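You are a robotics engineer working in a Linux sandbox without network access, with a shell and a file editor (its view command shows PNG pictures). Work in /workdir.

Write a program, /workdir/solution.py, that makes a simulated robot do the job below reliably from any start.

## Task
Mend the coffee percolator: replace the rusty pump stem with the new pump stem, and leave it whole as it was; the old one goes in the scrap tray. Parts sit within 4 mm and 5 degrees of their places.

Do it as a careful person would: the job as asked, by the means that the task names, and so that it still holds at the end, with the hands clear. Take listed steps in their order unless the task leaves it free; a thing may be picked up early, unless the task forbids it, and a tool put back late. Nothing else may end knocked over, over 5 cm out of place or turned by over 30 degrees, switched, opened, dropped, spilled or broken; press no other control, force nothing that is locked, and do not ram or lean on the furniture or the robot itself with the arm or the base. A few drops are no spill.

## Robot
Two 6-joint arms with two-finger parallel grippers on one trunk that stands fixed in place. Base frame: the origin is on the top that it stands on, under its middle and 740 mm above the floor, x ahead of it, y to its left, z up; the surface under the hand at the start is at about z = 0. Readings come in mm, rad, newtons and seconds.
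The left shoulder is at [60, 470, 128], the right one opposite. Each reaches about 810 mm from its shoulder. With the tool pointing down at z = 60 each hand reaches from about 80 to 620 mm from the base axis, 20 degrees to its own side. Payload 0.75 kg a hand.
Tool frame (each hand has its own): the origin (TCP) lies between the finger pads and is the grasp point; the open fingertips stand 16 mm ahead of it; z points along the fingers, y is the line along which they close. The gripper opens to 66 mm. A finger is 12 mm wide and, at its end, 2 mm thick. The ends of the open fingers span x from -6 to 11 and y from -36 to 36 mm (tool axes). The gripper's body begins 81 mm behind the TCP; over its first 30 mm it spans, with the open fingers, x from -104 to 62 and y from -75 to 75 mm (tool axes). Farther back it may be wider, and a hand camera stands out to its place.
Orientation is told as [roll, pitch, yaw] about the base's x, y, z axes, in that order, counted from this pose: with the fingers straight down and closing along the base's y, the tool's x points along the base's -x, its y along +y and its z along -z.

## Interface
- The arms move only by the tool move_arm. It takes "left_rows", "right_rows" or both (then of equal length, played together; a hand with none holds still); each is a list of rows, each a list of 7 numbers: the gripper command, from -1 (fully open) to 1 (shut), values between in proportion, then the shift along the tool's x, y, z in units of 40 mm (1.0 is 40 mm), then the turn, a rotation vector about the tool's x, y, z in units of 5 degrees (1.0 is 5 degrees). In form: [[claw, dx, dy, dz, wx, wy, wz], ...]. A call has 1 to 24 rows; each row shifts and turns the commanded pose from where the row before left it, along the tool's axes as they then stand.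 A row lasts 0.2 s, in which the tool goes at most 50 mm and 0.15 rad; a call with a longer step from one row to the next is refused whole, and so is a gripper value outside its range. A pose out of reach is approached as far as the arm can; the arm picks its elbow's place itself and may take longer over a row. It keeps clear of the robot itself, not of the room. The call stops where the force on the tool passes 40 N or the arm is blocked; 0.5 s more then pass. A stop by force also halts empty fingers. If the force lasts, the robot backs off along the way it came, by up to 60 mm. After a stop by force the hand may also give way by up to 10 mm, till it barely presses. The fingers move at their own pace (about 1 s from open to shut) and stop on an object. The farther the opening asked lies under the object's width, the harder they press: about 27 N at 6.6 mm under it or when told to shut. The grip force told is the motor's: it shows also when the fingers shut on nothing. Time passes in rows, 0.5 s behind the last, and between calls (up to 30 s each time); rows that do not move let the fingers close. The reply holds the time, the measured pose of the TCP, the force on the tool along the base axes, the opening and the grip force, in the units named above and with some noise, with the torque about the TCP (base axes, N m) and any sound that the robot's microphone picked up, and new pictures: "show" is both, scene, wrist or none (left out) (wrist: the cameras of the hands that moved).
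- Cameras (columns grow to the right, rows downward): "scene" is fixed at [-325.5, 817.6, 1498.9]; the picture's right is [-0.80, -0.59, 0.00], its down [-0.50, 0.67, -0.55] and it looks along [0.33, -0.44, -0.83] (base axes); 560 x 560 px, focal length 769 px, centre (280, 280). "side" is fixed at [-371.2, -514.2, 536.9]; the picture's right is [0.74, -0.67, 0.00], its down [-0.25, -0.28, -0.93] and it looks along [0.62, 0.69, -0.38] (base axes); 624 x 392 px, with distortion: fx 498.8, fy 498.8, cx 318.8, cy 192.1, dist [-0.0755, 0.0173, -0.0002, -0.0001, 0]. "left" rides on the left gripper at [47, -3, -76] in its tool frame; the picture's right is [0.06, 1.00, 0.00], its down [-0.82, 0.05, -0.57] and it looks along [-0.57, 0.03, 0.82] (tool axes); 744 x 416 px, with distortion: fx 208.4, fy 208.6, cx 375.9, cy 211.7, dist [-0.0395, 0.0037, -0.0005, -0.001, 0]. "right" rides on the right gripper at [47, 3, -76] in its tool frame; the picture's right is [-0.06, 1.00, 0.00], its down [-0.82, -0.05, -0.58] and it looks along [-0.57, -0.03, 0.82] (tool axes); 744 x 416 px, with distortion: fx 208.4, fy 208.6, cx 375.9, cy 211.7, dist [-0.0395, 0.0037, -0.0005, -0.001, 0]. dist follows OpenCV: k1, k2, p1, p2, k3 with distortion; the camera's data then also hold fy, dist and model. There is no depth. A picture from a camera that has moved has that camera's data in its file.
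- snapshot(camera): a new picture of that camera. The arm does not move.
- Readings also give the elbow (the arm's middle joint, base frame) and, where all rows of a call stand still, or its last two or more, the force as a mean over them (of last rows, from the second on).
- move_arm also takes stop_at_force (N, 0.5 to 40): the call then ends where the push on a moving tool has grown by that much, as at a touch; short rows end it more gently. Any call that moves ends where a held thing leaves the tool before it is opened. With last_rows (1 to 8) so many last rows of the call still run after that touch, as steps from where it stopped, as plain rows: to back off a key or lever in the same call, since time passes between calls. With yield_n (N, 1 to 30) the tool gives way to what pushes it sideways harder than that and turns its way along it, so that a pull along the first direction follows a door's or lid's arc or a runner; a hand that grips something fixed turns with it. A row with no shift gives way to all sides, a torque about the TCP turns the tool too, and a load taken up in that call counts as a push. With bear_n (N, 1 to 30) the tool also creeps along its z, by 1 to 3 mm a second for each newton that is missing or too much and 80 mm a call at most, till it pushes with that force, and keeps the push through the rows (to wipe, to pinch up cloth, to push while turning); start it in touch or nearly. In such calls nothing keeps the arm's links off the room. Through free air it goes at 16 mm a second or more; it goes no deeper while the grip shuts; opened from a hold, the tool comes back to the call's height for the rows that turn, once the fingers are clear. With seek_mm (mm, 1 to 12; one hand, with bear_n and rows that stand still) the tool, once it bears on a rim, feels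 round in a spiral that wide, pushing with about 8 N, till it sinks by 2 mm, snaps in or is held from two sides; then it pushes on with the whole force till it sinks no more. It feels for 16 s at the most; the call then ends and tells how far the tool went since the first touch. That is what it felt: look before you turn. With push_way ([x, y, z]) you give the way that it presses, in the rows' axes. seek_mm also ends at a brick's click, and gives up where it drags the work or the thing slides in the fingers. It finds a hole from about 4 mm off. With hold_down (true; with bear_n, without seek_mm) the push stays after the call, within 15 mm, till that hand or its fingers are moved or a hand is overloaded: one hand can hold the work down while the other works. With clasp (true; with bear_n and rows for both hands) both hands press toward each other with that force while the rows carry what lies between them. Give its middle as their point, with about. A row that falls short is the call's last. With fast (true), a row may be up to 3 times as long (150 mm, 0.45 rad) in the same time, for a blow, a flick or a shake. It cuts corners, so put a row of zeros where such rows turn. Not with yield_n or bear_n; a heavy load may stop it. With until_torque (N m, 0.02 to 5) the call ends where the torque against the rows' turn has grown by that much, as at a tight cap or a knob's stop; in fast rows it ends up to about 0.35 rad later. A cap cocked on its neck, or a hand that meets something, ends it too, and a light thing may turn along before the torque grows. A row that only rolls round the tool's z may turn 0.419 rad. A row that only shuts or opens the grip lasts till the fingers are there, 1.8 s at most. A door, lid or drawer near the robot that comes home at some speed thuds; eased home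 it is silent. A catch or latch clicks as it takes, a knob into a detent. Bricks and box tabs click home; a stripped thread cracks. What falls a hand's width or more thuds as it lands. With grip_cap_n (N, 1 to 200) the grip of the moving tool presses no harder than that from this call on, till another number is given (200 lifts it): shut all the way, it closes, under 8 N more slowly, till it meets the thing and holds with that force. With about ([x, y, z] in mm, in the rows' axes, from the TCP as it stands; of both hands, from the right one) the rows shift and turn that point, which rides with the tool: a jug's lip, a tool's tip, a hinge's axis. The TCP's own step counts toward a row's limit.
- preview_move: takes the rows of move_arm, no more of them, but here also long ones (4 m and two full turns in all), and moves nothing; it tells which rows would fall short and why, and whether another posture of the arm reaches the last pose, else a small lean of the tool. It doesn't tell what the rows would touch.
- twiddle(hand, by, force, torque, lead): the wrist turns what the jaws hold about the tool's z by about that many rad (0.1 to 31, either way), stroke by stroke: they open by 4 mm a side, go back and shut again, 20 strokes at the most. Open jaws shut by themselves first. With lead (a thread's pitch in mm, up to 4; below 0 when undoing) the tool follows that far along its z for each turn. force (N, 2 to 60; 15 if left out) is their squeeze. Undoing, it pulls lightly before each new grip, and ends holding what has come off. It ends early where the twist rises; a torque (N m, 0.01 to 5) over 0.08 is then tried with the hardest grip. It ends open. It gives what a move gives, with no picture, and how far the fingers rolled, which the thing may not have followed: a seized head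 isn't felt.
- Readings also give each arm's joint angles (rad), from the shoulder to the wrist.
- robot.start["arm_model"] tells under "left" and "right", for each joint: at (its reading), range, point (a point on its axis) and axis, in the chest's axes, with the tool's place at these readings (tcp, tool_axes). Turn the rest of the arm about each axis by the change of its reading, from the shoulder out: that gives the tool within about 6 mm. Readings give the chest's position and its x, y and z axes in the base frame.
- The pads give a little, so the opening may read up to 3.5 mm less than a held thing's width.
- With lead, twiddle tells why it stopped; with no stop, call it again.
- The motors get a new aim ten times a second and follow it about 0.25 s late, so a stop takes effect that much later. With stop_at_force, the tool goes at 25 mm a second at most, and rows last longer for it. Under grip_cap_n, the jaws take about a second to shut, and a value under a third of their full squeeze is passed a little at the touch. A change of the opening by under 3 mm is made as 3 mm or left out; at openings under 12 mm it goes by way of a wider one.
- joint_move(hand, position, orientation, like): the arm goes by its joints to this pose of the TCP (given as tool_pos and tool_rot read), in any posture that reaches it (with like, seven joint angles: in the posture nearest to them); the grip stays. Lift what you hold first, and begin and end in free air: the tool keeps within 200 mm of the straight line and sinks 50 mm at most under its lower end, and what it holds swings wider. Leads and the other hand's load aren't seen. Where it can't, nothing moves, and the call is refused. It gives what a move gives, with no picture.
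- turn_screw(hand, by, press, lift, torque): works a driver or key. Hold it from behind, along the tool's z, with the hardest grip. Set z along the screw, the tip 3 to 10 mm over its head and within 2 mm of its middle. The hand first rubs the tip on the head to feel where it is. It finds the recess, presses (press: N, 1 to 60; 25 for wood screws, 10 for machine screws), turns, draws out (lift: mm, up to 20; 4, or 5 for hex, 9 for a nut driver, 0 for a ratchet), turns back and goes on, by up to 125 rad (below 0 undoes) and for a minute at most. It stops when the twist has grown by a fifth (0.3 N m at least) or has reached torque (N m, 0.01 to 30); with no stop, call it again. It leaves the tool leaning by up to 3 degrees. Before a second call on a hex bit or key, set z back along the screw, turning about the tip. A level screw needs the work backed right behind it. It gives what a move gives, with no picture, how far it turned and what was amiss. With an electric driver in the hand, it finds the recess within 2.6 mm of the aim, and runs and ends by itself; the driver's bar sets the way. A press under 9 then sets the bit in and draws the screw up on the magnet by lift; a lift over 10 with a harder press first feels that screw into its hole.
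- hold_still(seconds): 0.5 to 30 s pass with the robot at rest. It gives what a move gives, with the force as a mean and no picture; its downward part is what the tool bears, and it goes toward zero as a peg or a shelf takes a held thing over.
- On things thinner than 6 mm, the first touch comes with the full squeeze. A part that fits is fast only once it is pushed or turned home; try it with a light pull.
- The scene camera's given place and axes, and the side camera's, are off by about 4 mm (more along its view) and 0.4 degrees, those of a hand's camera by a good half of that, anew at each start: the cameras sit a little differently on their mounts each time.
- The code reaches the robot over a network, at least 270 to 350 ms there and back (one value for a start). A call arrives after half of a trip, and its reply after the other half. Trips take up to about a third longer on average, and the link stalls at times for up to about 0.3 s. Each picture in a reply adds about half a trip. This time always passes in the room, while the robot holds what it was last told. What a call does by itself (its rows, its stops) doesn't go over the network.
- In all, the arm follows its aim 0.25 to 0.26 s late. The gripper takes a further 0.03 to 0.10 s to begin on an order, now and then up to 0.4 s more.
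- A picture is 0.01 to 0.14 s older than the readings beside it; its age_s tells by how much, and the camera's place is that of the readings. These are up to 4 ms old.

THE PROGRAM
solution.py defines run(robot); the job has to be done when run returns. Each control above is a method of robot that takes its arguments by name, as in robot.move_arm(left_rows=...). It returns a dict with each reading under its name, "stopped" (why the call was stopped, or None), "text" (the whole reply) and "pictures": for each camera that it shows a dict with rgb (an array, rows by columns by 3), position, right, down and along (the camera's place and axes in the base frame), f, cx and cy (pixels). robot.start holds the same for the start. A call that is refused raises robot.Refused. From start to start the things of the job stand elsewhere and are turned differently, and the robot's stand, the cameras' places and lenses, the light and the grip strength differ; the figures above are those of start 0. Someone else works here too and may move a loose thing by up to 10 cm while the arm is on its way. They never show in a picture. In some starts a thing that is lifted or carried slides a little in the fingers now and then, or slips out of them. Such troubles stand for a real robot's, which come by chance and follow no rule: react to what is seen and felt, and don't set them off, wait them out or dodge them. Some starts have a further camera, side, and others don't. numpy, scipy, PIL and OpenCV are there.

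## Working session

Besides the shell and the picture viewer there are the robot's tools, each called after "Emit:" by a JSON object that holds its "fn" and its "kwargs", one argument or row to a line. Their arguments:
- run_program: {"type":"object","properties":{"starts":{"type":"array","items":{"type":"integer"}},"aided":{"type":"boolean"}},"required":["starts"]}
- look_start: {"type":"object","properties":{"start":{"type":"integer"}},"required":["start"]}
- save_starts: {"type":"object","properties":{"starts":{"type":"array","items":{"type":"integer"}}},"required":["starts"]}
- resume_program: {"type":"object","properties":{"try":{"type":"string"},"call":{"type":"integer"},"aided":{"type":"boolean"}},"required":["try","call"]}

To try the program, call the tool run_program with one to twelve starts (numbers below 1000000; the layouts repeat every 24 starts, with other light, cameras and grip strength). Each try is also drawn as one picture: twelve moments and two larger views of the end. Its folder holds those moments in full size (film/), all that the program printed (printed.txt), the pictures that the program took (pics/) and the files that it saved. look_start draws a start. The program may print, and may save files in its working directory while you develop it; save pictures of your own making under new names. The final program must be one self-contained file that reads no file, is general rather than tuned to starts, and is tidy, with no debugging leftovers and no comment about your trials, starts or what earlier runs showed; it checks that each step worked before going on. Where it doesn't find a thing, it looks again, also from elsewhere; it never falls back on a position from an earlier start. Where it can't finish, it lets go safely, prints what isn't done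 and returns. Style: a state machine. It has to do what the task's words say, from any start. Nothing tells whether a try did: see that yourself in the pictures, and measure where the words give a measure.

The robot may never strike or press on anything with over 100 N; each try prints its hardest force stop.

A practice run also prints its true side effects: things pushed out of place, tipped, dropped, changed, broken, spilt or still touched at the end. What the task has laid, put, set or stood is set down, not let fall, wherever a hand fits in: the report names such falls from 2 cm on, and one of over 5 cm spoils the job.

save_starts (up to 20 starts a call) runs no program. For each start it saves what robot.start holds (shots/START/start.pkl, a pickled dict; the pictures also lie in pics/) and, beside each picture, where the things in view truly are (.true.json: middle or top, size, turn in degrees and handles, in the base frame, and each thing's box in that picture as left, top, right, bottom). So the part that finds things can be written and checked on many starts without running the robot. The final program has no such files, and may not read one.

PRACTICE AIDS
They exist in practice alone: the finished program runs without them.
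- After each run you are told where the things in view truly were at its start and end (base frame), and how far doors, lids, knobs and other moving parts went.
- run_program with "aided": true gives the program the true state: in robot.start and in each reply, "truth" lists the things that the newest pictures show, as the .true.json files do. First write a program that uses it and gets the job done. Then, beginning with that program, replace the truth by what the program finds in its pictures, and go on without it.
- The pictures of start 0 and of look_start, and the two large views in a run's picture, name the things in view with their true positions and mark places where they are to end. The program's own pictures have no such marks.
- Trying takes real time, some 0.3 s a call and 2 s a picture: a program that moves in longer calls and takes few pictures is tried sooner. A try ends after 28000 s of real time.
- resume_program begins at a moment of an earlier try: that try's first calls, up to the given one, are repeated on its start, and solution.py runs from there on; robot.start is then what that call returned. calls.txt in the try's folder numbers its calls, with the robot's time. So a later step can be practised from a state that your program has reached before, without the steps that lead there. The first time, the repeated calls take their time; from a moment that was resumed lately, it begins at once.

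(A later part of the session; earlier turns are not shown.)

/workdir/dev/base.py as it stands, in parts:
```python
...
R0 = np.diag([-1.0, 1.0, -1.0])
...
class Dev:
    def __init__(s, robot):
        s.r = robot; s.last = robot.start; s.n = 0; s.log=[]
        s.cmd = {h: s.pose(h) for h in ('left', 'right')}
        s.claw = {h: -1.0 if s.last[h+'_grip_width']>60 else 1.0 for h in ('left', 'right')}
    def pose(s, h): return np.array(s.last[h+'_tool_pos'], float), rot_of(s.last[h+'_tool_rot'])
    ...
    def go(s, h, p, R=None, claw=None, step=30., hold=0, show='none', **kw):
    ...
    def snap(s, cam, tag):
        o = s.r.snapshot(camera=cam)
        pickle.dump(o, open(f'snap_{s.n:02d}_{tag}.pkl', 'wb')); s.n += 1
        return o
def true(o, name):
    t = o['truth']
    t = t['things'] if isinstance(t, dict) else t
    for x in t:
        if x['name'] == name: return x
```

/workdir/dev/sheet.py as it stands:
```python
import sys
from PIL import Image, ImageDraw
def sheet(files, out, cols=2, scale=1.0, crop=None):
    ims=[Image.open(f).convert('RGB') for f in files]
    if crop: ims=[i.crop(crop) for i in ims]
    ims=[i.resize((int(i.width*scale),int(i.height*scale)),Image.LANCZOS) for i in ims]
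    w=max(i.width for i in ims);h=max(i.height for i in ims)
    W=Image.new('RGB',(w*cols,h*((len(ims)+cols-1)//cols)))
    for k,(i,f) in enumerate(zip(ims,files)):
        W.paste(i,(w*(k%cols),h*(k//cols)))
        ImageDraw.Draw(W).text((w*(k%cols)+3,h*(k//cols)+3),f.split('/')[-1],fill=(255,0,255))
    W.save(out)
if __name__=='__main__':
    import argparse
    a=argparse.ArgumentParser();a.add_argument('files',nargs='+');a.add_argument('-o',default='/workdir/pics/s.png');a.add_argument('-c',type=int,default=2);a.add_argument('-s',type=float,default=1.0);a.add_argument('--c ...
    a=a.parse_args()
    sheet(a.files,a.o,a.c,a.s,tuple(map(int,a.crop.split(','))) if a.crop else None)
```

Emit:
{"fn": "run_program", "kwargs": {
  "starts": [0]
}}

```text
start 0: the program ran to its end; ended at 63 s after 54 calls; force stops 0; side effects: none; picture: runs/004_start0/film.png
truly, at the start (base frame, mm): percolator pot middle [225.0, -14.0, 63.0], turned -22.0 degrees; pump stem middle [336.0, -171.0, 59.0], turned 172.0 degrees; percolator lid middle [218.0, -11.0, 143.0], turned -22.0 degrees; perc scrap top [129.0, 211.0, 4.0], turned -89.0 degrees; leaflet middle [515.0, 109.0, 133.0], turned -93.0 degrees; scrap tray middle [129.0, 211.0, 15.0], turned -89.0 degrees
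truly, at the end (base frame, mm): percolator pot middle [225.0, -14.0, 63.0], turned -22.0 degrees; pump stem middle [336.0, -171.0, 59.0], turned 172.0 degrees; percolator lid middle [218.0, -11.0, 143.0], turned -22.0 degrees; perc scrap top [129.0, 211.0, 4.0], turned -89.0 degrees; scrap tray middle [129.0, 211.0, 15.0], turned -89.0 degrees; leaflet middle [515.0, 109.0, 133.0], turned -93.0 degrees
7  0.   0. ] F [2.8, 7.1, 2.8] w 65.9 0.0 None
right t 39.7 cmd [ 200. -100.  238.] err [ 0.9  1.2 -1.4] rerr [-0.3 -0.1 -0. ] F [4.8, 11.5, 5.4] w 65.9 0.0 None
right t 40.7 cmd [ 200. -100.  236.] err [ 0.8  1.  -2.1] rerr [-0.4 -0.  -0. ] F [3.5, 12.0, 5.8] w 65.9 0.1 None
right t 41.7 cmd [ 200. -100.  234.] err [ 0.4  0.8 -2.6] rerr [-0.5  0.  -0. ] F [5.1, 13.1, 5.0] w 65.9 0.1 None
right t 42.7 cmd [ 200. -100.  232.] err [ 0.7  0.7 -3.4] rerr [-0.5  0.  -0. ] F [5.0, 13.1, 5.4] w 65.9 0.1 None
right t 43.7 cmd [ 200. -100.  230.] err [ 0.8  1.3 -1.3] rerr [-0.3 -0.1  0. ] F [4.3, 10.5, 4.4] w 65.9 0.1 None
big
right t 45.0 cmd [ 237.6 -113.6  230. ] err [-2.2 -0.7 -2. ] rerr [-0.3 -0.1 -0.1] F [1.3, 1.8, 0.2] w 65.9 0.0 None
right t 46.2 cmd [ 200. -100.  230.] err [-0.5  1.7 -1.7] rerr [-0.4 -0.1  0.2] F [4.6, 11.3, 4.7] w 65.9 0.1 None
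right t 47.4 cmd [162.4 -86.4 230. ] err [-0.5  0.3 -1.7] rerr [-0.3 -0.1  0.1] F [1.6, 4.1, 0.4] w 65.9 0.1 None
right t 48.6 cmd [ 200. -100.  230.] err [-1.8  1.9 -1.8] rerr [-0.3 -0.1 -0.1] F [2.7, 7.0, 2.1] w 65.9 0.1 None
right t 49.9 cmd [213.6 -62.4 230. ] err [-2.5 -1.4  1.3] rerr [ 0.1 -0.3  0. ] F [-4.1, -12.7, -6.9] w 65.9 0.0 None
right t 51.0 cmd [ 200. -100.  230.] err [ 0.1  2.9 -3.2] rerr [-0.6  0.  -0. ] F [4.6, 13.7, 5.3] w 65.9 0.1 None
right t 52.3 cmd [ 186.4 -137.6  230. ] err [-0.5  3.  -1.6] rerr [-0.4 -0.   0.1] F [4.0, 11.8, 4.2] w 65.9 0.1 None
right t 53.5 cmd [ 200. -100.  230.] err [-1.3 -0.9  0.4] rerr [ 0.1 -0.2  0. ] F [-4.5, -10.6, -6.1] w 65.9 0.0 None
right t 54.8 cmd [ 200. -100.  270.] err [-1.2 -1.1  0.8] rerr [ 0.2 -0.3  0. ] F [-4.1, -11.5, -7.0] w 65.9 0.1 None
right t 56.0 cmd [ 200. -100.  230.] err [ 0.   1.6 -0.4] rerr [-0.4 -0.   0. ] F [3.5, 10.8, 5.0] w 65.9 0.1 None
right t 57.2 cmd [ 200. -100.  190.] err [-0.2  1.2 -0.1] rerr [-0.1 -0.2  0.1] F [1.2, 7.4, 4.2] w 65.9 0.1 None
right t 58.5 cmd [ 200. -100.  230.] err [-0.5 -0.1 -7.6] rerr [-0.8  0.1  0. ] F [0.2, -1.0, -6.1] w 65.9 0.1 None
wait
[199.4, -100.2, 223.7] [-0.2, 1.1, -5.9]
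{'stopped': None, 'text': 'right hand would fall short: row 1 (row 1: the arm is stretched; short by 73.0 mm and 0.0 rad; no clear posture reaches the last pose from here)', 'right hand would fall short': 'row 1 (row 1: the arm is stretched; short by 73.0 mm and 0.0 rad; no clear posture reaches the last pose from here)', 'pictures': {}}
{'stopped': None, 'text': 'every row is in reach', 'every row is in reach': '', 'pictures': {}}
```

```bash
cd /workdir; cut -c1-400 $(ls -d runs/* | tail -1)/printed.txt | sed 's/ w 65.9.*//; s/right t //'
```

```text
left t 2.3 cmd [300. 350. 300.] err [ 3.3 -1.2 -1.6] rerr [-0.4  0.   0.1] F [8.4, -4.9, 6.2]
5.3 cmd [ 200. -100.  230.] err [ 1.4  0.8 -3.5] rerr [-0.7  0.  -0.4] F [5.5, 14.5, 4.1]
6.7 cmd [ 200. -100.  230.] err [ 1.2  0.8 -3.5] rerr [-0.6 -0.  -0.3] F [5.3, 12.3, 5.1]
tangential
t
7.8 cmd [ 201.9 -100.7  230. ] err [-0.7  1.4 -3.4] rerr [-0.6 -0.   0. ] F [3.0, 9.0, 2.1]
8.8 cmd [ 203.8 -101.4  230. ] err [-0.8  1.5 -3.5] rerr [-0.6 -0.   0. ] F [3.1, 9.2, 1.4]
9.8 cmd [ 205.6 -102.   230. ] err [-0.5  1.2 -3.6] rerr [-0.6 -0.   0. ] F [2.5, 7.6, 0.7]
10.8 cmd [ 207.5 -102.7  230. ] err [-0.1  0.8 -3.3] rerr [-0.6 -0.   0. ] F [3.7, 11.5, 4.4]
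11.8 cmd [ 209.4 -103.4  230. ] err [-0.1  0.6 -3.2] rerr [-0.6 -0.   0. ] F [3.9, 11.1, 5.0]
12.8 cmd [ 211.3 -104.1  230. ] err [-0.8  0.6 -3.4] rerr [-0.6 -0.   0. ] F [2.5, 7.9, 2.2]
13.9 cmd [ 209.4 -103.4  230. ] err [ 1.1 -0.1 -3.3] rerr [-0.6 -0.   0. ] F [5.0, 11.5, 4.6]
14.9 cmd [ 207.5 -102.7  230. ] err [ 1.9 -0.1 -3.4] rerr [-0.6 -0.   0. ] F [4.7, 9.8, 3.3]
15.9 cmd [ 205.6 -102.   230. ] err [ 1.5  0.1 -3.2] rerr [-0.6 -0.   0. ] F [2.8, 6.5, 1.2]
16.9 cmd [ 203.8 -101.4  230. ] err [ 1.   0.1 -3. ] rerr [-0.6 -0.   0. ] F [3.9, 5.2, 0.8]
17.9 cmd [ 201.9 -100.7  230. ] err [ 0.3  0.6 -3. ] rerr [-0.6 -0.   0. ] F [2.4, 5.8, 0.8]
18.9 cmd [ 200. -100.  230.] err [ 1.3  0.4 -3.1] rerr [-0.6 -0.   0. ] F [1.3, 3.9, 0.2]
r
20.0 cmd [200.7 -98.1 230. ] err [ 0.7 -1.3 -2.6] rerr [-0.5 -0.1  0. ] F [-1.8, -5.2, -4.9]
21.0 cmd [201.4 -96.2 230. ] err [ 0.1 -2.5 -1.1] rerr [-0.2 -0.2  0. ] F [-1.4, -8.5, -5.3]
22.0 cmd [202.  -94.4 230. ] err [ 0.4 -1.7  0.5] rerr [ 0.1 -0.2  0. ] F [-4.5, -12.1, -6.3]
23.1 cmd [202.7 -92.5 230. ] err [ 0.5 -1.4  0.2] rerr [ 0.1 -0.2  0. ] F [-3.6, -11.7, -5.7]
24.1 cmd [203.4 -90.6 230. ] err [ 0.2 -2.   0.7] rerr [ 0.1 -0.2  0. ] F [-4.0, -11.2, -6.3]
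25.1 cmd [204.1 -88.7 230. ] err [ 0.  -1.4  0.4] rerr [ 0.1 -0.2  0. ] F [-5.0, -11.8, -6.4]
26.1 cmd [203.4 -90.6 230. ] err [0.7 0.3 0.9] rerr [ 0.1 -0.2  0. ] F [-0.4, -1.7, -0.2]
27.1 cmd [202.7 -92.5 230. ] err [ 1.1  1.7 -0.4] rerr [-0.1 -0.2 -0. ] F [3.5, 8.3, 4.5]
28.1 cmd [202.  -94.4 230. ] err [ 1.1  2.  -3.5] rerr [-0.5  0.   0. ] F [4.9, 13.8, 4.0]
29.2 cmd [201.4 -96.2 230. ] err [ 1.1  2.  -3.5] rerr [-0.7  0.   0. ] F [5.3, 14.9, 4.5]
30.2 cmd [200.7 -98.1 230. ] err [ 1.   1.5 -3.5] rerr [-0.7  0.   0. ] F [6.5, 14.8, 5.0]
31.4 cmd [ 200. -100.  230.] err [ 0.8  1.2 -4.4] rerr [-0.7  0.   0. ] F [5.4, 14.1, 5.7]
z
32.4 cmd [ 200. -100.  232.] err [ 0.8  1.1 -6.3] rerr [-0.7  0.   0. ] F [3.2, 7.4, -1.4]
33.4 cmd [ 200. -100.  234.] err [ 0.3  0.7 -8. ] rerr [-0.8  0.1  0. ] F [2.2, 3.4, -5.7]
34.4 cmd [ 200. -100.  236.] err [ 0.3  0.3 -6.3] rerr [-0.8  0.1  0. ] F [0.6, 0.0, -5.4]
35.5 cmd [ 200. -100.  238.] err [ 0.5  0.7 -5.7] rerr [-0.7  0.   0. ] F [-1.3, -1.8, -7.1]
36.5 cmd [ 200. -100.  240.] err [ 0.3  0.2 -6. ] rerr [-0.7  0.   0. ] F [0.0, -1.0, -6.6]
37.6 cmd [ 200. -100.  242.] err [ 0.3  0.3 -5.4] rerr [-0.7  0.   0. ] F [-0.4, -1.1, -6.3]
38.6 cmd [ 200. -100.  240.] err [ 0.3  0.4 -3.2] rerr [-0.7  0.   0. ] F [2.8, 7.1, 2.8]
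39.7 cmd [ 200. -100.  238.] err [ 0.9  1.2 -1.4] rerr [-0.3 -0.1 -0. ] F [4.8, 11.5, 5.4]
40.7 cmd [ 200. -100.  236.] err [ 0.8  1.  -2.1] rerr [-0.4 -0.  -0. ] F [3.5, 12.0, 5.8]
41.7 cmd [ 200. -100.  234.] err [ 0.4  0.8 -2.6] rerr [-0.5  0.  -0. ] F [5.1, 13.1, 5.0]
42.7 cmd [ 200. -100.  232.] err [ 0.7  0.7 -3.4] rerr [-0.5  0.  -0. ] F [5.0, 13.1, 5.4]
43.7 cmd [ 200. -100.  230.] err [ 0.8  1.3 -1.3] rerr [-0.3 -0.1  0. ] F [4.3, 10.5, 4.4]
big
45.0 cmd [ 237.6 -113.6  230. ] err [-2.2 -0.7 -2. ] rerr [-0.3 -0.1 -0.1] F [1.3, 1.8, 0.2]
46.2 cmd [ 200. -100.  230.] err [-0.5  1.7 -1.7] rerr [-0.4 -0.1  0.2] F [4.6, 11.3, 4.7]
47.4 cmd [162.4 -86.4 230. ] err [-0.5  0.3 -1.7] rerr [-0.3 -0.1  0.1] F [1.6, 4.1, 0.4]
48.6 cmd [ 200. -100.  230.] err [-1.8  1.9 -1.8] rerr [-0.3 -0.1 -0.1] F [2.7, 7.0, 2.1]
49.9 cmd [213.6 -62.4 230. ] err [-2.5 -1.4  1.3] rerr [ 0.1 -0.3  0. ] F [-4.1, -12.7, -6.9]
51.0 cmd [ 200. -100.  230.] err [ 0.1  2.9 -3.2] rerr [-0.6  0.  -0. ] F [4.6, 13.7, 5.3]
52.3 cmd [ 186.4 -137.6  230. ] err [-0.5  3.  -1.6] rerr [-0.4 -0.   0.1] F [4.0, 11.8, 4.2]
53.5 cmd [ 200. -100.  230.] err [-1.3 -0.9  0.4] rerr [ 0.1 -0.2  0. ] F [-4.5, -10.6, -6.1]
54.8 cmd [ 200. -100.  270.] err [-1.2 -1.1  0.8] rerr [ 0.2 -0.3  0. ] F [-4.1, -11.5, -7.0]
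56.0 cmd [ 200. -100.  230.] err [ 0.   1.6 -0.4] rerr [-0.4 -0.   0. ] F [3.5, 10.8, 5.0]
57.2 cmd [ 200. -100.  190.] err [-0.2  1.2 -0.1] rerr [-0.1 -0.2  0.1] F [1.2, 7.4, 4.2]
58.5 cmd [ 200. -100.  230.] err [-0.5 -0.1 -7.6] rerr [-0.8  0.1  0. ] F [0.2, -1.0, -6.1]
wait
[199.4, -100.2, 223.7] [-0.2, 1.1, -5.9]
{'stopped': None, 'text': 'right hand would fall short: row 1 (row 1: the arm is stretched; short by 73.0 mm and 0.0 rad; no clear posture reaches the last pose from here)', 'right hand would fall short': 'row 1 (row 1: the arm is stretched; short by 73.0 mm and 0.0 rad; no clear posture reaches the last pose from here)', 'pictures': {}}
{'stopped': None, 'text': 'every row is in reach', 'every row is in reach': '', 'pictures': {}}
```

```bash
cd /workdir && cat >> dev/base.py <<'EOF'

import cv2
from scipy.optimize import least_squares
from scipy import ndimage as ndi
class Cam:
    def __init__(s, pic):
        s.rgb = np.asarray(pic['rgb']); s.p = np.array(pic['position'], float)
        M = np.array([pic['right'], pic['down'], pic['along']], float)
        u,_,v = np.linalg.svd(M); s.M = u@v
        s.K = np.array([[pic['f'],0,pic['cx']],[0,pic.get('fy',pic['f']),pic['cy']],[0,0,1.]])
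        s.dist = np.array(pic.get('dist', np.zeros(5)), float)
    def px(s, X):
        c = (np.asarray(X,float)-s.p)@s.M.T
        z = np.maximum(c[...,2],1e-3); x=c[...,0]/z; y=c[...,1]/z
        k1,k2,p1,p2,k3 = s.dist; r2=np.minimum(x*x+y*y,8); g=1+r2*(k1+r2*(k2+r2*k3))
        u = x*g+2*p1*x*y+p2*(r2+2*x*x); v=y*g+p1*(r2+2*y*y)+2*p2*x*y
        return np.stack([u*s.K[0,0]+s.K[0,2], v*s.K[1,1]+s.K[1,2]],-1)
    def ray(s, uv):
        uv=np.asarray(uv,float); n=cv2.undistortPointsIter(uv.reshape(-1,1,2), s.K, s.dist, None, None,(3,30,1e-8)).reshape(-1,2)
        d=np.c_[n,np.ones(len(n))]@s.M
        return (d/np.linalg.norm(d,axis=1,keepdims=True)).reshape(uv.shape[:-1]+(3,))
    def at(s, uv, z):
        d=s.ray(uv); return s.p+d*((z-s.p[2])/d[...,2])[...,None]
def lid_fit(c, guess, R=54.5):
    im=c.rgb.astype(float); m=((im[...,2]>1.35*im[...,0])&(im[...,2]>1.15*im[...,1])&(im[...,2]>25)).astype(np.uint8)
    m=cv2.morphologyEx(m,cv2.MORPH_OPEN,np.ones((3,3)))
    cs,_=cv2.findContours(m,cv2.RETR_EXTERNAL,cv2.CHAIN_APPROX_NONE)
    g=c.px(guess)
    k=max(cs,key=lambda k:cv2.contourArea(k)/(1+(np.linalg.norm(k[:,0].mean(0)-g)/60)**2))[:,0].astype(float)
    d=c.ray(k)
    def res(x):
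        P=c.p+d*((x[2]-c.p[2])/d[:,2])[:,None]
        return np.hypot(*(P[:,:2]-x[:2]).T)-R+0.3
    x=np.r_[c.at(k.mean(0),guess[2])]
    for sc in (5,2,0.7): x=least_squares(res,x,loss='cauchy',f_scale=sc).x
    return x, np.mean(abs(res(x))<1)
def tool(az, tilt):
    return Rot.from_euler('z',az,degrees=True).as_matrix()@Rot.from_euler('y',-tilt,degrees=True).as_matrix()@R0
def servo(d,h,p,R=None,n=2,**k):
    p=np.array(p,float)
    d.go(h,d.cmd[h][0]+p-d.pose(h)[0],R,**k)
    for i in range(n):
        e=p-d.pose(h)[0]
        if np.linalg.norm(e)<1: break
        d.go(h,d.cmd[h][0]+e*0.8)
EOF
cat > dev/e3.py <<'EOF'
def run(robot):
    d = Dev(robot); h='right'
    lid = np.array(true(robot.start, 'percolator lid')['centre'])
    d.go('left', [300, 400, 300])
    az=np.degrees(np.arctan2(lid[1]+470,lid[0]-60))
    R=tool(az,10)
    d.go(h,[lid[0],lid[1],240],R)
    g=np.r_[lid[:2],126]
    for z in (200,175,153):
        o=d.snap(h,'lid'); g,q=lid_fit(Cam(o['pictures'][h]),g); print('lid',g.round(1),q)
        servo(d,h,g+[0,0,z-126])
    o=d.snap(h,'lid'); g,q=lid_fit(Cam(o['pictures'][h]),g); print('lid',g.round(1),q)
    d.go(h,d.cmd[h][0],claw=1,hold=2)
    d.snap(h,'held')
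    P=d.pose(h)[0]
    d.go(h,d.cmd[h][0]+[0,0,60],step=8)
    d.snap(h,'up'); o=d.snap('side','up'); print(o['truth'])
    d.go(h,[190,-200,215])
    d.go(h,[190,-200,P[2]-118+15])
    d.snap(h,'low')
    d.go(h,[190,-200,P[2]-118-3],step=4,hold=2)
    d.go(h,d.cmd[h][0],claw=-1,hold=1)
    d.go(h,[190,-200,240])
    d.go(h,[lid[0],lid[1],240])
    o=d.snap(h,'in'); print(o['truth']); d.snap('side','in')
    d.go(h,[lid[0],lid[1],190]); d.snap(h,'in')
    d.go(h,[lid[0],lid[1],160]); d.snap(h,'in')
EOF
cat dev/base.py dev/e3.py > solution.py
```

```text
(no output)
```

Emit:
{"fn": "run_program", "kwargs": {
  "starts": [0],
  "aided": true
}}

```text
start 0: the program ran to its end; ended at 40 s after 33 calls; force stops 0; side effects: none; picture: runs/005_start0/film.png
truly, at the start (base frame, mm): percolator pot middle [225.0, -14.0, 63.0], turned -22.0 degrees; pump stem middle [336.0, -171.0, 59.0], turned 172.0 degrees; percolator lid middle [218.0, -11.0, 143.0], turned -22.0 degrees; perc scrap top [129.0, 211.0, 4.0], turned -89.0 degrees; leaflet middle [515.0, 109.0, 133.0], turned -93.0 degrees; scrap tray middle [129.0, 211.0, 15.0], turned -89.0 degrees
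truly, at the end (base frame, mm): percolator pot middle [225.0, -14.0, 63.0], turned -22.0 degrees; pump stem middle [336.0, -171.0, 59.0], turned 172.0 degrees; coffee basket middle [218.0, -11.0, 80.0], turned -22.0 degrees; coffee spreader middle [218.0, -11.0, 108.0], turned -22.0 degrees; percolator lid middle [194.0, -205.0, 25.0], turned -22.0 degrees; rusty pump stem middle [218.0, -11.0, 63.0], turned -22.0 degrees; perc scrap top [129.0, 211.0, 4.0], turned -89.0 degrees; scrap tray middle [129.0, 211.0, 15.0], turned -89.0 degrees; leaflet middle [515.0, 109.0, 133.0], turned -93.0 degrees
'name': 'rusty pump stem', 'centre': [218.0, -11.0, 63.0], 'size': [50.0, 50.0, 118.0], 'yaw': -22.0, 'tilt': 0, 'foot_top_z': [4.0, 122.0]}, {'name': 'perc scrap', 'top': [129.0, 211.0, 4.0], 'size': [144.0, 154.0], 'yaw': -89.0}, {'name': 'scrap tray', 'centre': [129.0, 211.0, 15.0], 'size': [150.0, 160.0, 30.0], 'yaw': -89.0, 'tilt': 0, 'foot_top_z': [0.0, 30.0]}, {'name': 'leaflet', 'centre': [515.0, 109.0, 133.0], 'size': [420.0, 193.0, 265.0], 'yaw': -93.0, 'tilt': 0, 'foot_top_z': [0.0, 265.0]}]
right t 25.1 cmd [ 190. -200.  215.] err [ 1.7  3.3 -0.1] rerr [-0.1 -0.6 -0.1] F [3.4, 8.6, 2.2] w 27.8 26.9 None
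right t 27.1 cmd [ 190.  -200.    55.8] err [1.  0.9 5.2] rerr [ 0.5 -0.8 -0.1] F [0.5, 1.3, 4.0] w 27.8 27.3 None
right t 29.9 cmd [ 190.  -200.    37.8] err [1.3 1.8 4.6] rerr [ 0.6 -0.8 -0. ] F [0.4, 0.5, 4.5] w 27.8 27.3 None
right t 31.5 cmd [ 190.  -200.    37.8] err [0.4 1.7 3.7] rerr [ 0.6 -0.5  0.3] F [0.0, 0.1, 3.0] w 65.9 0.0 None
right t 33.7 cmd [ 190. -200.  240.] err [-1.  -0.4 -5.8] rerr [-0.5 -0.   0.3] F [0.6, 0.7, -6.1] w 65.9 0.1 None
right t 35.9 cmd [218. -11. 240.] err [-0.8 -0.4 -0.5] rerr [-0.1 -0.4  0.2] F [-5.4, -13.7, -7.6] w 65.9 0.2 None
[{'name': 'percolator pot', 'centre': [225.0, -14.0, 63.0], 'size': [199.0, 116.0, 125.0], 'yaw': -22.0, 'tilt': 0, 'foot_top_z': [0.0, 125.0]}, {'name': 'pump stem', 'centre': [336.0, -171.0, 59.0], 'size': [50.0, 50.0, 118.0], 'yaw': 172.0, 'tilt': 0, 'foot_top_z': [0.0, 118.0]}, {'name': 'coffee spreader', 'centre': [218.0, -11.0, 108.0], 'size': [90.0, 90.0, 15.0], 'yaw': -22.0, 'tilt': 0, 'foot_top_z': [100.0, 115.0]}, {'name': 'percolator lid', 'centre': [194.0, -205.0, 25.0], 'size': [109.0, 109.0, 49.0], 'yaw': -22.0, 'tilt': 0, 'foot_top_z': [0.0, 49.0]}, {'name': 'rusty pump stem', 'centre': [218.0, -11.0, 63.0], 'size': [50.0, 50.0, 118.0], 'yaw': -22.0, 'tilt': 0, 'foot_top_z': [4.0, 122.0]}, {'name': 'perc scrap', 'top': [129.0, 211.0, 4.0], 'size': [144.0, 154.0], 'yaw': -89.0}, {'name': 'scrap tray', 'centre': [129.0, 211.0, 15.0], 'size': [150.0, 160.0, 30.0], 'yaw': -89.0, 'tilt': 0, 'foot_top_z': [0.0, 30.0]}, {'name': 'leaflet', 'centre': [515.0, 109.0, 133.0], 'size': [420.0, 193.0, 265.0], 'yaw': -93.0, 'tilt': 0, 'foot_top_z': [0.0, 265.0]}]
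right t 38.0 cmd [218. -11. 190.] err [-0.4  1.9 -1.6] rerr [-0.5 -0.3  0.1] F [3.4, 10.8, 5.1] w 65.9 0.1 None
right t 39.5 cmd [218. -11. 160.] err [-0.4  1.3  2. ] rerr [-0.2 -0.3  0.1] F [3.1, 6.1, 4.4] w 65.9 0.1 None
```

```bash
cd /workdir; R=$(ls -d runs/* | tail -1); grep -v "^\[" $R/printed.txt | cut -c1-200 | sed 's/right t //'; ls $R/pics | grep png; python3 dev/sheet.py $(ls $R/pics/*.png | grep -v 000_ | tail -10) -c 2
```

```text
left t 2.7 cmd [300. 400. 300.] err [ 2.8 -2.4 -2.2] rerr [-0.5  0.   0.1] F [8.6, -3.2, 6.2] w 65.9 0.1 None
5.7 cmd [218. -11. 240.] err [-0.8 -3.1  0.6] rerr [-0.6 -0.3 -0.3] F [-4.3, -11.3, -4.8] w 65.9 0.2 None
lid [216.2  -1.4 126.1] 0.6991525423728814
7.4 cmd [217.    1.7 199.5] err [ 2.2 -0.9  5.8] rerr [ 0.4 -0.5  0. ] F [0.9, 1.9, 5.4] w 65.9 0.1 None
8.4 cmd [214.6  -0.  195.4] err [2.  0.2 0.7] rerr [-0.2 -0.4  0.1] F [3.6, 7.0, 4.7] w 65.9 0.0 None
9.4 cmd [214.3  -1.3 198.6] err [ 2.1  0.9 -2.8] rerr [-0.3 -0.3  0. ] F [-0.2, -2.2, -3.2] w 65.9 0.0 None
lid [216.1  -2.6 126.1] 0.6871165644171779
10.9 cmd [214.1  -3.5 177.9] err [ 1.6  1.5 -4.2] rerr [-0.7 -0.2  0.1] F [4.8, 13.5, 4.1] w 65.9 0.0 None
11.9 cmd [214.4  -3.9 179.1] err [ 1.1  1.7 -6.3] rerr [-0.7 -0.2  0.1] F [3.6, 12.6, 2.3] w 65.9 0.0 None
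12.9 cmd [214.9  -4.2 180.9] err [ 0.6  1.9 -8. ] rerr [-0.7 -0.2  0.1] F [3.5, 9.8, -0.9] w 65.9 0.1 None
lid [215.8  -3.3 126.7] 0.6330645161290323
14.5 cmd [215.2  -5.2 161.8] err [ 0.1  0.8 -5.6] rerr [-0.8 -0.1  0.1] F [4.7, 15.2, 5.0] w 65.9 0.1 None
15.5 cmd [215.7  -4.3 159.8] err [-0.1  0.6 -3.5] rerr [-0.4 -0.3  0.2] F [3.7, 13.3, 4.8] w 65.9 0.0 None
16.6 cmd [215.8  -3.9 157.7] err [-0.1  0.6 -1.6] rerr [-0.3 -0.3  0.2] F [4.3, 12.5, 7.4] w 65.9 0.0 None
lid [216.1  -3.4 126.7] 0.44204322200392926
19.0 cmd [215.8  -3.9 157.7] err [-0.   1.   1.1] rerr [ 0.2 -0.5 -0.1] F [2.5, 7.8, 7.0] w 27.8 26.9 None
21.9 cmd [215.8  -3.9 217.7] err [-0.5 -0.8 -6.6] rerr [-0.6 -0.3 -0.2] F [-2.8, -7.4, -7.3] w 27.8 26.9 None
25.1 cmd [ 190. -200.  215.] err [ 1.7  3.3 -0.1] rerr [-0.1 -0.6 -0.1] F [3.4, 8.6, 2.2] w 27.8 26.9 None
27.1 cmd [ 190.  -200.    55.8] err [1.  0.9 5.2] rerr [ 0.5 -0.8 -0.1] F [0.5, 1.3, 4.0] w 27.8 27.3 None
29.9 cmd [ 190.  -200.    37.8] err [1.3 1.8 4.6] rerr [ 0.6 -0.8 -0. ] F [0.4, 0.5, 4.5] w 27.8 27.3 None
31.5 cmd [ 190.  -200.    37.8] err [0.4 1.7 3.7] rerr [ 0.6 -0.5  0.3] F [0.0, 0.1, 3.0] w 65.9 0.0 None
33.7 cmd [ 190. -200.  240.] err [-1.  -0.4 -5.8] rerr [-0.5 -0.   0.3] F [0.6, 0.7, -6.1] w 65.9 0.1 None
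35.9 cmd [218. -11. 240.] err [-0.8 -0.4 -0.5] rerr [-0.1 -0.4  0.2] F [-5.4, -13.7, -7.6] w 65.9 0.2 None
38.0 cmd [218. -11. 190.] err [-0.4  1.9 -1.6] rerr [-0.5 -0.3  0.1] F [3.4, 10.8, 5.1] w 65.9 0.1 None
39.5 cmd [218. -11. 160.] err [-0.4  1.3  2. ] rerr [-0.2 -0.3  0.1] F [3.1, 6.1, 4.4] w 65.9 0.1 None
000_left.png
000_right.png
000_scene.png
000_side.png
004_right.png
008_right.png
013_right.png
018_right.png
020_right.png
023_right.png
024_side.png
028_right.png
034_right.png
035_side.png
037_right.png
040_right.png
```

View /workdir/pics/s.png

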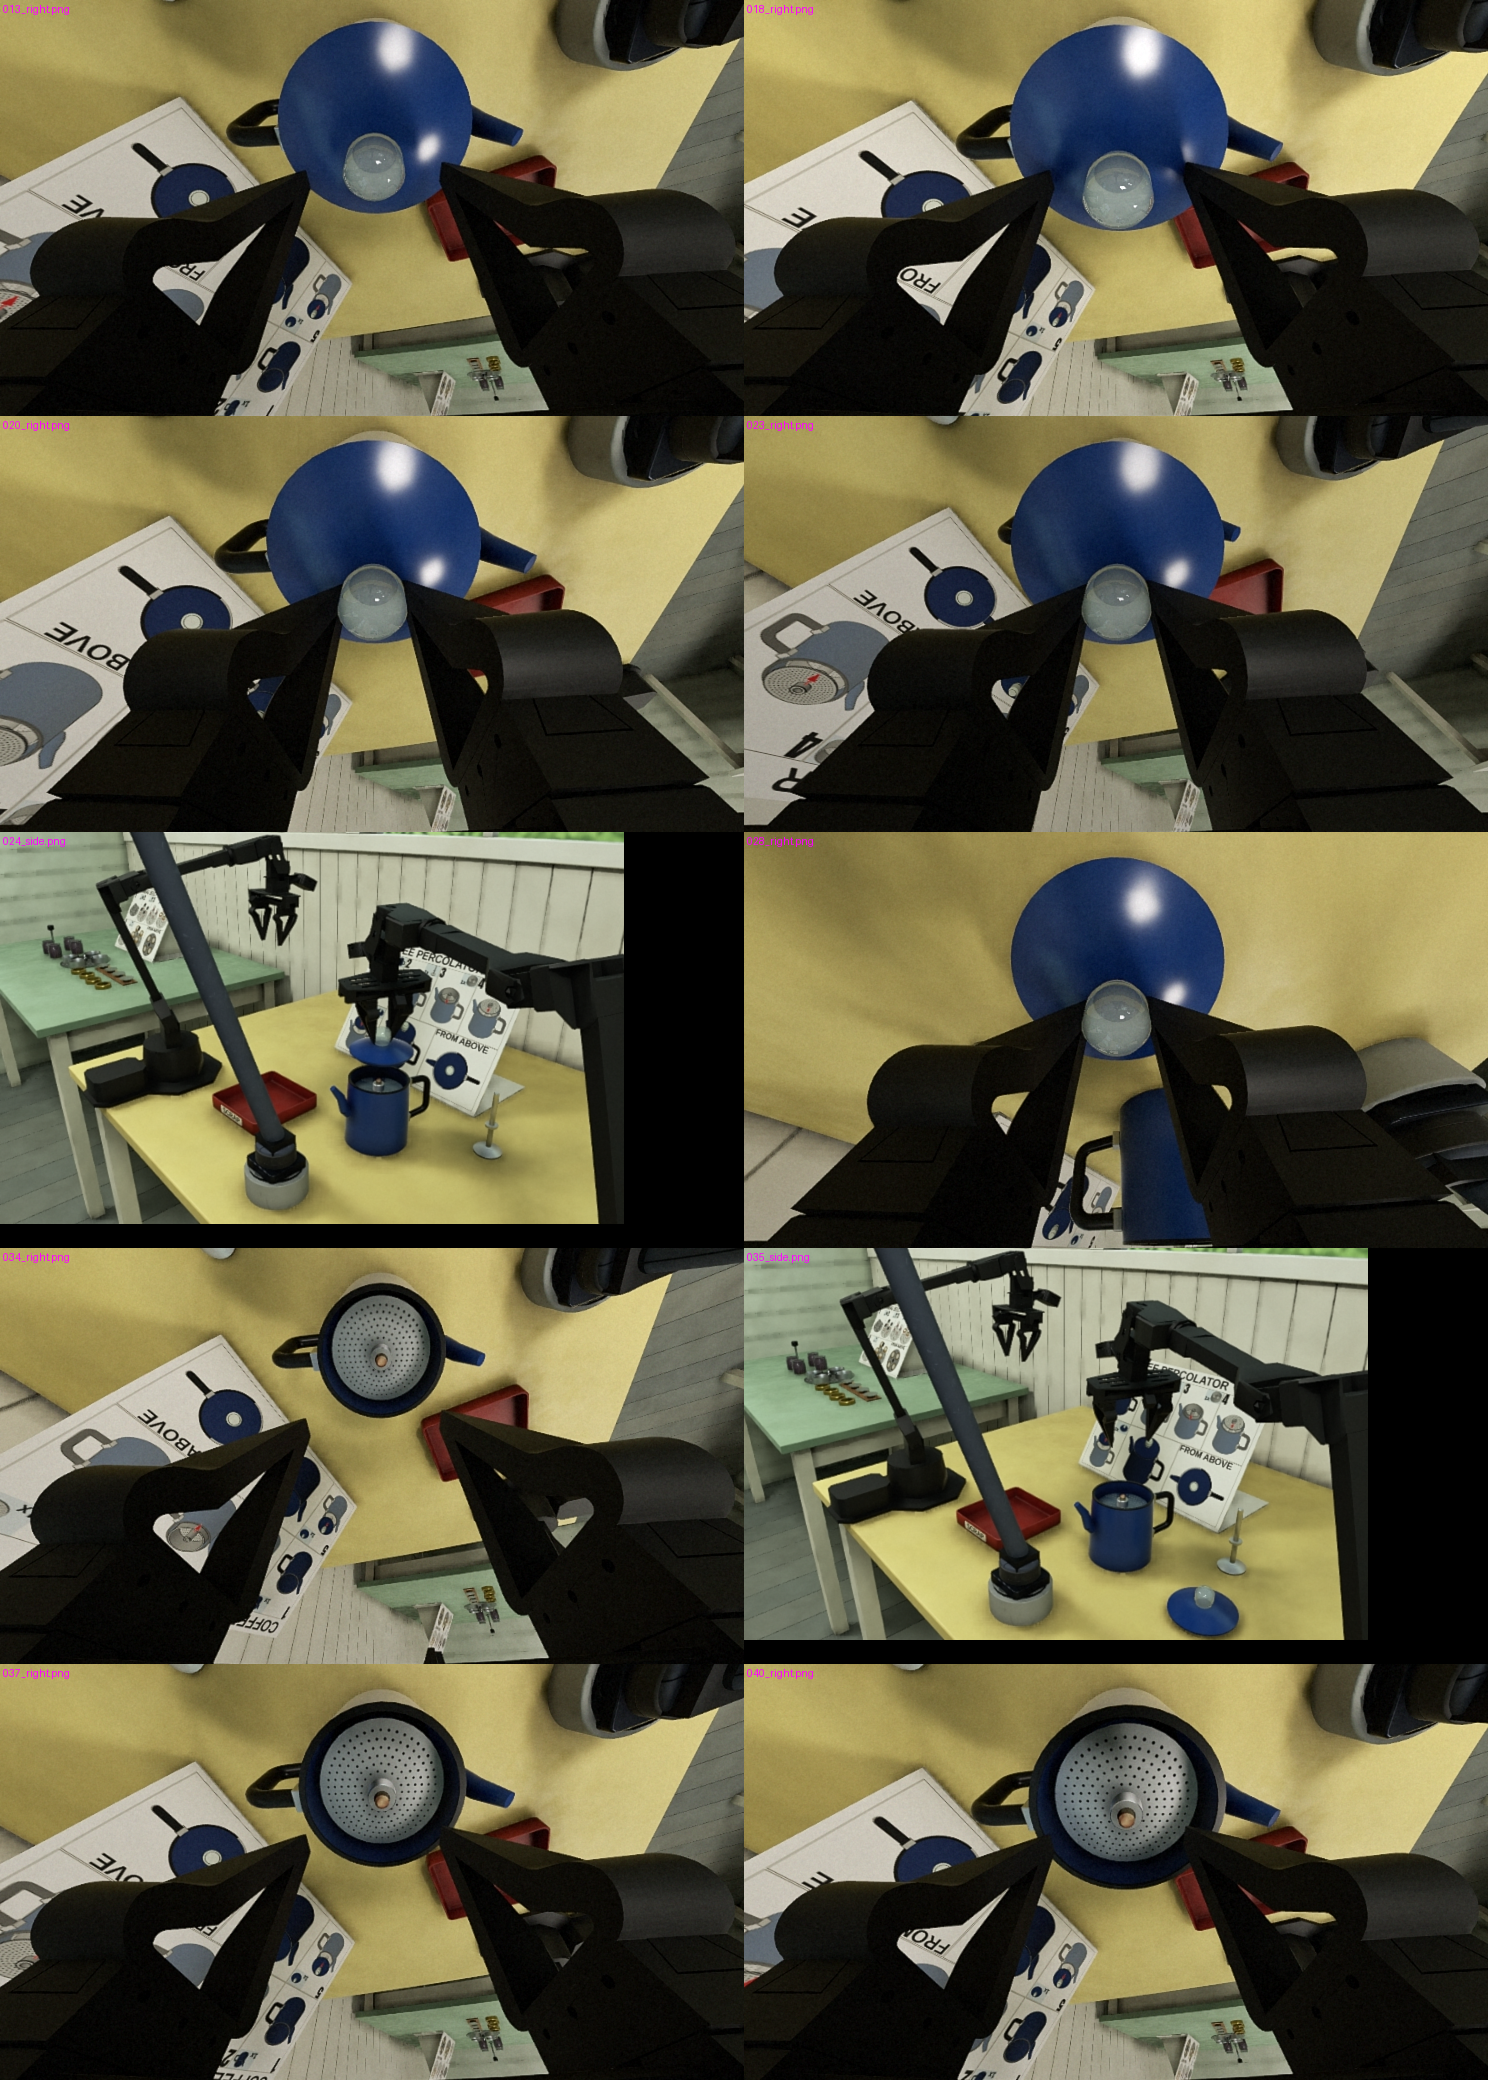

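```bash
cd /workdir; R=runs/005_start0; python3 dev/sheet.py $R/pics/040_right.png --crop 250,20,520,250 -s 4 -c 1; grep -o "{'name': 'coffee[^}]*}" $R/printed.txt | sort -u; grep -n "" $R/calls.txt | tail -5
```

```text
{'name': 'coffee spreader', 'centre': [218.0, -11.0, 108.0], 'size': [90.0, 90.0, 15.0], 'yaw': -22.0, 'tilt': 0, 'foot_top_z': [100.0, 115.0]}
29:29 36.6 s snapshot
30:30 38.0 s move_arm
31:31 38.3 s snapshot
32:32 39.5 s move_arm
33:33 39.8 s snapshot
```

View /workdir/pics/s.png

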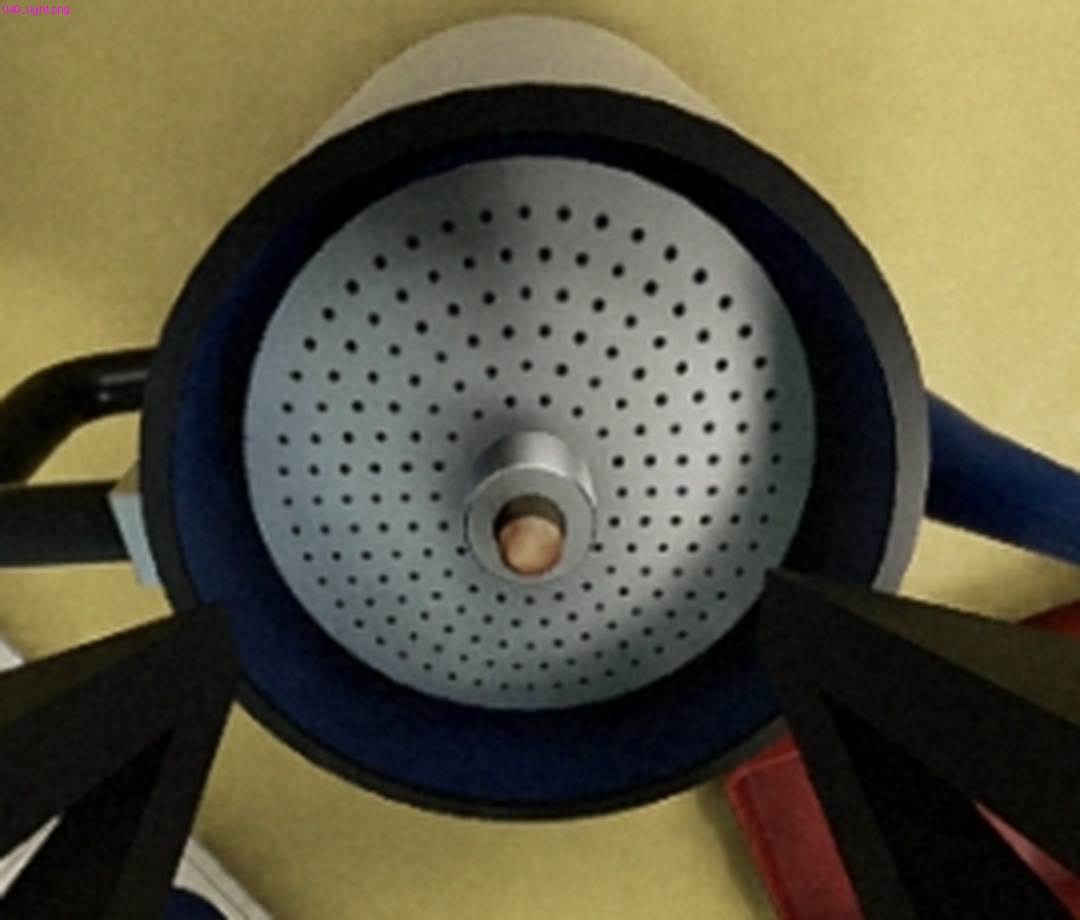

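```bash
cd /workdir && cat > dev/e4.py <<'EOF'
def run(robot):
    d = Dev(robot) if 'right_tool_pos' in robot.start else None
    h='right'
    R=tool(np.degrees(np.arctan2(459,158)),10)
    d.cmd[h]=(np.array([218,-11,160.]),R)
    o=d.snap(h,'a'); c=Cam(o['pictures'][h])
    g=c.at(np.array([382.5,156.5]),122.5); print(g)
    d.go(h,d.cmd[h][0],claw=-0.2)
    servo(d,h,[g[0],g[1],135],n=1)
    d.snap(h,'a')
    servo(d,h,[g[0],g[1]-2,121],n=1)
    d.snap(h,'a')
    d.go(h,d.cmd[h][0],claw=1,hold=2)
    d.snap(h,'held')
    P=d.pose(h)[0]
    d.go(h,d.cmd[h][0]+[0,0,40],step=8)
    d.snap(h,'up')
    d.go(h,d.cmd[h][0]+[0,0,40])
    d.go(h,[100,-280,200])
    d.go(h,[100,-280,P[2]-100+15])
    d.go(h,[100,-280,P[2]-100-4],step=4,hold=2)
    d.go(h,d.cmd[h][0],claw=-0.2,hold=1)
    d.go(h,[100,-280,80],claw=-1); o=d.snap(h,'spr'); print(o['truth'])
    d.go(h,[100,-280,200])
    d.go(h,[g[0],g[1],200])
    o=d.snap(h,'in'); print(o['truth']); d.snap('side','in')
    d.go(h,[g[0],g[1],150]); d.snap(h,'in')
    d.go(h,[g[0],g[1],150],claw=-0.2)
EOF
sed -i 's/s.r = robot; s.last = robot.start;/s.r = robot; s.last = robot.start if "right_tool_pos" in robot.start else robot.hold_still(seconds=0.5);/; s/d = Dev(robot) if .*/d = Dev(robot)/' dev/base.py dev/e4.py
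cat dev/base.py dev/e4.py > solution.py
```

```text
(no output)
```

Emit:
{"fn": "resume_program", "kwargs": {
  "try": "005_start0",
  "call": 33,
  "aided": true
}}

```text
start 0: the program ran to its end; ended at 73 s after 26 calls; force stops 0; side effects: none; picture: runs/006_start0/film.png
truly, at the start (base frame, mm): percolator pot middle [225.0, -14.0, 63.0], turned -22.0 degrees; pump stem middle [336.0, -171.0, 59.0], turned 172.0 degrees; percolator lid middle [218.0, -11.0, 143.0], turned -22.0 degrees; perc scrap top [129.0, 211.0, 4.0], turned -89.0 degrees; leaflet middle [515.0, 109.0, 133.0], turned -93.0 degrees; scrap tray middle [129.0, 211.0, 15.0], turned -89.0 degrees
truly, at the end (base frame, mm): percolator pot middle [225.0, -14.0, 63.0], turned -22.0 degrees; pump stem middle [336.0, -171.0, 59.0], turned 172.0 degrees; coffee basket middle [218.0, -12.0, 80.0], turned -22.0 degrees; coffee spreader middle [96.0, -277.0, 8.0], turned -21.0 degrees; percolator lid middle [194.0, -205.0, 25.0], turned -22.0 degrees; rusty pump stem middle [218.0, -13.0, 63.0], turned -23.0 degrees; perc scrap top [129.0, 211.0, 4.0], turned -89.0 degrees; scrap tray middle [129.0, 211.0, 15.0], turned -89.0 degrees; leaflet middle [515.0, 109.0, 133.0], turned -93.0 degrees
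 0.7, -7.6] w 65.9 0.1 None
[{'name': 'percolator pot', 'centre': [225.0, -14.0, 63.0], 'size': [199.0, 116.0, 125.0], 'yaw': -22.0, 'tilt': 0, 'foot_top_z': [0.0, 125.0]}, {'name': 'pump stem', 'centre': [336.0, -171.0, 59.0], 'size': [50.0, 50.0, 118.0], 'yaw': 172.0, 'tilt': 0, 'foot_top_z': [0.0, 118.0]}, {'name': 'coffee spreader', 'centre': [96.0, -277.0, 8.0], 'size': [90.0, 90.0, 15.0], 'yaw': -21.0, 'tilt': 0, 'foot_top_z': [0.0, 15.0]}, {'name': 'percolator lid', 'centre': [194.0, -205.0, 25.0], 'size': [109.0, 109.0, 49.0], 'yaw': -22.0, 'tilt': 0, 'foot_top_z': [0.0, 49.0]}, {'name': 'perc scrap', 'top': [129.0, 211.0, 4.0], 'size': [144.0, 154.0], 'yaw': -89.0}, {'name': 'scrap tray', 'centre': [129.0, 211.0, 15.0], 'size': [150.0, 160.0, 30.0], 'yaw': -89.0, 'tilt': 0, 'foot_top_z': [0.0, 30.0]}, {'name': 'leaflet', 'centre': [515.0, 109.0, 133.0], 'size': [420.0, 193.0, 265.0], 'yaw': -93.0, 'tilt': 0, 'foot_top_z': [0.0, 265.0]}]
right t 65.8 cmd [ 100. -280.  200.] err [ 2.6 -2.3 -6.7] rerr [-0.3 -0.6 -0.1] F [-1.4, 1.9, -5.6] w 65.9 0.0 None
right t 68.7 cmd [215.5  -5.2 200. ] err [-1.6 -2.4  2.3] rerr [-0.2 -0.5 -0.1] F [-6.0, -13.1, -6.2] w 65.9 0.1 None
[{'name': 'percolator pot', 'centre': [225.0, -14.0, 63.0], 'size': [199.0, 116.0, 125.0], 'yaw': -22.0, 'tilt': 0, 'foot_top_z': [0.0, 125.0]}, {'name': 'pump stem', 'centre': [336.0, -171.0, 59.0], 'size': [50.0, 50.0, 118.0], 'yaw': 172.0, 'tilt': 0, 'foot_top_z': [0.0, 118.0]}, {'name': 'coffee basket', 'centre': [218.0, -12.0, 80.0], 'size': [88.0, 88.0, 40.0], 'yaw': -22.0, 'tilt': 0, 'foot_top_z': [60.0, 100.0]}, {'name': 'percolator lid', 'centre': [194.0, -205.0, 25.0], 'size': [109.0, 109.0, 49.0], 'yaw': -22.0, 'tilt': 0, 'foot_top_z': [0.0, 49.0]}, {'name': 'rusty pump stem', 'centre': [218.0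, -13.0, 63.0], 'size': [50.0, 50.0, 118.0], 'yaw': -23.0, 'tilt': 0, 'foot_top_z': [4.0, 122.0]}, {'name': 'perc scrap', 'top': [129.0, 211.0, 4.0], 'size': [144.0, 154.0], 'yaw': -89.0}, {'name': 'scrap tray', 'centre': [129.0, 211.0, 15.0], 'size': [150.0, 160.0, 30.0], 'yaw': -89.0, 'tilt': 0, 'foot_top_z': [0.0, 30.0]}, {'name': 'leaflet', 'centre': [515.0, 109.0, 133.0], 'size': [420.0, 193.0, 265.0], 'yaw': -93.0, 'tilt': 0, 'foot_top_z': [0.0, 265.0]}]
right t 70.8 cmd [215.5  -5.2 150. ] err [ 0.3 -0.   5.9] rerr [ 0.1 -0.7 -0. ] F [0.2, 1.6, 4.3] w 65.9 0.0 None
right t 72.7 cmd [215.5  -5.2 150. ] err [ 0.4 -0.3  4.4] rerr [ 0.1 -0.7 -0. ] F [-1.4, -1.5, 3.1] w 40.0 0.1 None
```

```bash
cd /workdir; R=$(ls -d runs/* | tail -1); echo $R; grep -v "^\[{" $R/printed.txt | cut -c1-200 | sed 's/right t //';  grep -o "{'name': 'coffee[^}]*}" $R/printed.txt | sort -u; python3 dev/sheet.py $(ls $R/pics/*right.png | grep -v 000_ | tail -6) -c 3 --crop 230,10,530,260 -s 2
```

```text
runs/006_start0
[215.50733443  -5.15621767 122.5       ]
41.8 cmd [218. -11. 160.] err [-0.2  1.8  1.6] rerr [-0.2 -0.5  0.1] F [1.2, 4.0, 3.4] w 40.0 0.1 None
43.0 cmd [215.7  -7.  133.4] err [0.7 2.  6.7] rerr [ 0.3 -0.7  0.1] F [0.9, 0.8, 5.3] w 40.0 0.0 None
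44.0 cmd [215.   -7.1 129.3] err [1.1 1.4 6. ] rerr [ 0.3 -0.7  0.1] F [1.2, 2.6, 6.1] w 40.0 0.1 None
45.6 cmd [214.4  -8.5 115. ] err [0.6 2.4 7.8] rerr [ 0.5 -0.7  0.1] F [1.9, 4.1, 10.4] w 40.0 0.2 None
46.5 cmd [214.8  -9.4 113.6] err [0.2 3.4 9. ] rerr [ 0.8 -0.8  0.1] F [1.6, 9.6, 13.0] w 40.0 0.3 None
48.9 cmd [214.8  -9.4 113.6] err [-1.7  3.8  9.1] rerr [ 0.9 -0.6  0.2] F [1.2, 6.6, 8.9] w 18.9 26.9 None
51.1 cmd [214.8  -9.4 153.6] err [ -1.4   0.2 -10.5] rerr [-1.2  0.   0.1] F [-0.4, -0.6, -6.1] w 18.9 26.6 None
52.9 cmd [214.8  -9.4 193.6] err [ -0.7   0.3 -12.8] rerr [-1.6  0.1  0.1] F [1.1, 1.9, -6.0] w 18.9 26.9 None
55.7 cmd [ 100. -280.  200.] err [ 0.6  1.4 -1.3] rerr [ 0.4 -0.6  0.1] F [1.6, 5.3, 3.0] w 18.9 27.7 None
57.7 cmd [ 100.  -280.    37.7] err [1.6 3.2 2. ] rerr [ 0.5 -0.7  0.2] F [0.1, 1.2, 4.9] w 18.9 26.9 None
59.9 cmd [ 100.  -280.    18.7] err [2.5 3.9 2.9] rerr [ 0.7 -0.8  0.4] F [-0.2, 3.1, 12.0] w 18.9 27.2 None
62.4 cmd [ 100.  -280.    18.7] err [3.  4.1 3.2] rerr [ 0.9 -0.8  0.4] F [1.1, 0.0, 3.0] w 40.0 0.0 None
63.7 cmd [ 100. -280.   80.] err [ 2.3 -2.5 -3.8] rerr [-0.2 -0.8 -0. ] F [-0.8, 0.7, -7.6] w 65.9 0.1 None
65.8 cmd [ 100. -280.  200.] err [ 2.6 -2.3 -6.7] rerr [-0.3 -0.6 -0.1] F [-1.4, 1.9, -5.6] w 65.9 0.0 None
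68.7 cmd [215.5  -5.2 200. ] err [-1.6 -2.4  2.3] rerr [-0.2 -0.5 -0.1] F [-6.0, -13.1, -6.2] w 65.9 0.1 None
70.8 cmd [215.5  -5.2 150. ] err [ 0.3 -0.   5.9] rerr [ 0.1 -0.7 -0. ] F [0.2, 1.6, 4.3] w 65.9 0.0 None
72.7 cmd [215.5  -5.2 150. ] err [ 0.4 -0.3  4.4] rerr [ 0.1 -0.7 -0. ] F [-1.4, -1.5, 3.1] w 40.0 0.1 None
{'name': 'coffee basket', 'centre': [218.0, -12.0, 80.0], 'size': [88.0, 88.0, 40.0], 'yaw': -22.0, 'tilt': 0, 'foot_top_z': [60.0, 100.0]}
{'name': 'coffee spreader', 'centre': [96.0, -277.0, 8.0], 'size': [90.0, 90.0, 15.0], 'yaw': -21.0, 'tilt': 0, 'foot_top_z': [0.0, 15.0]}
```

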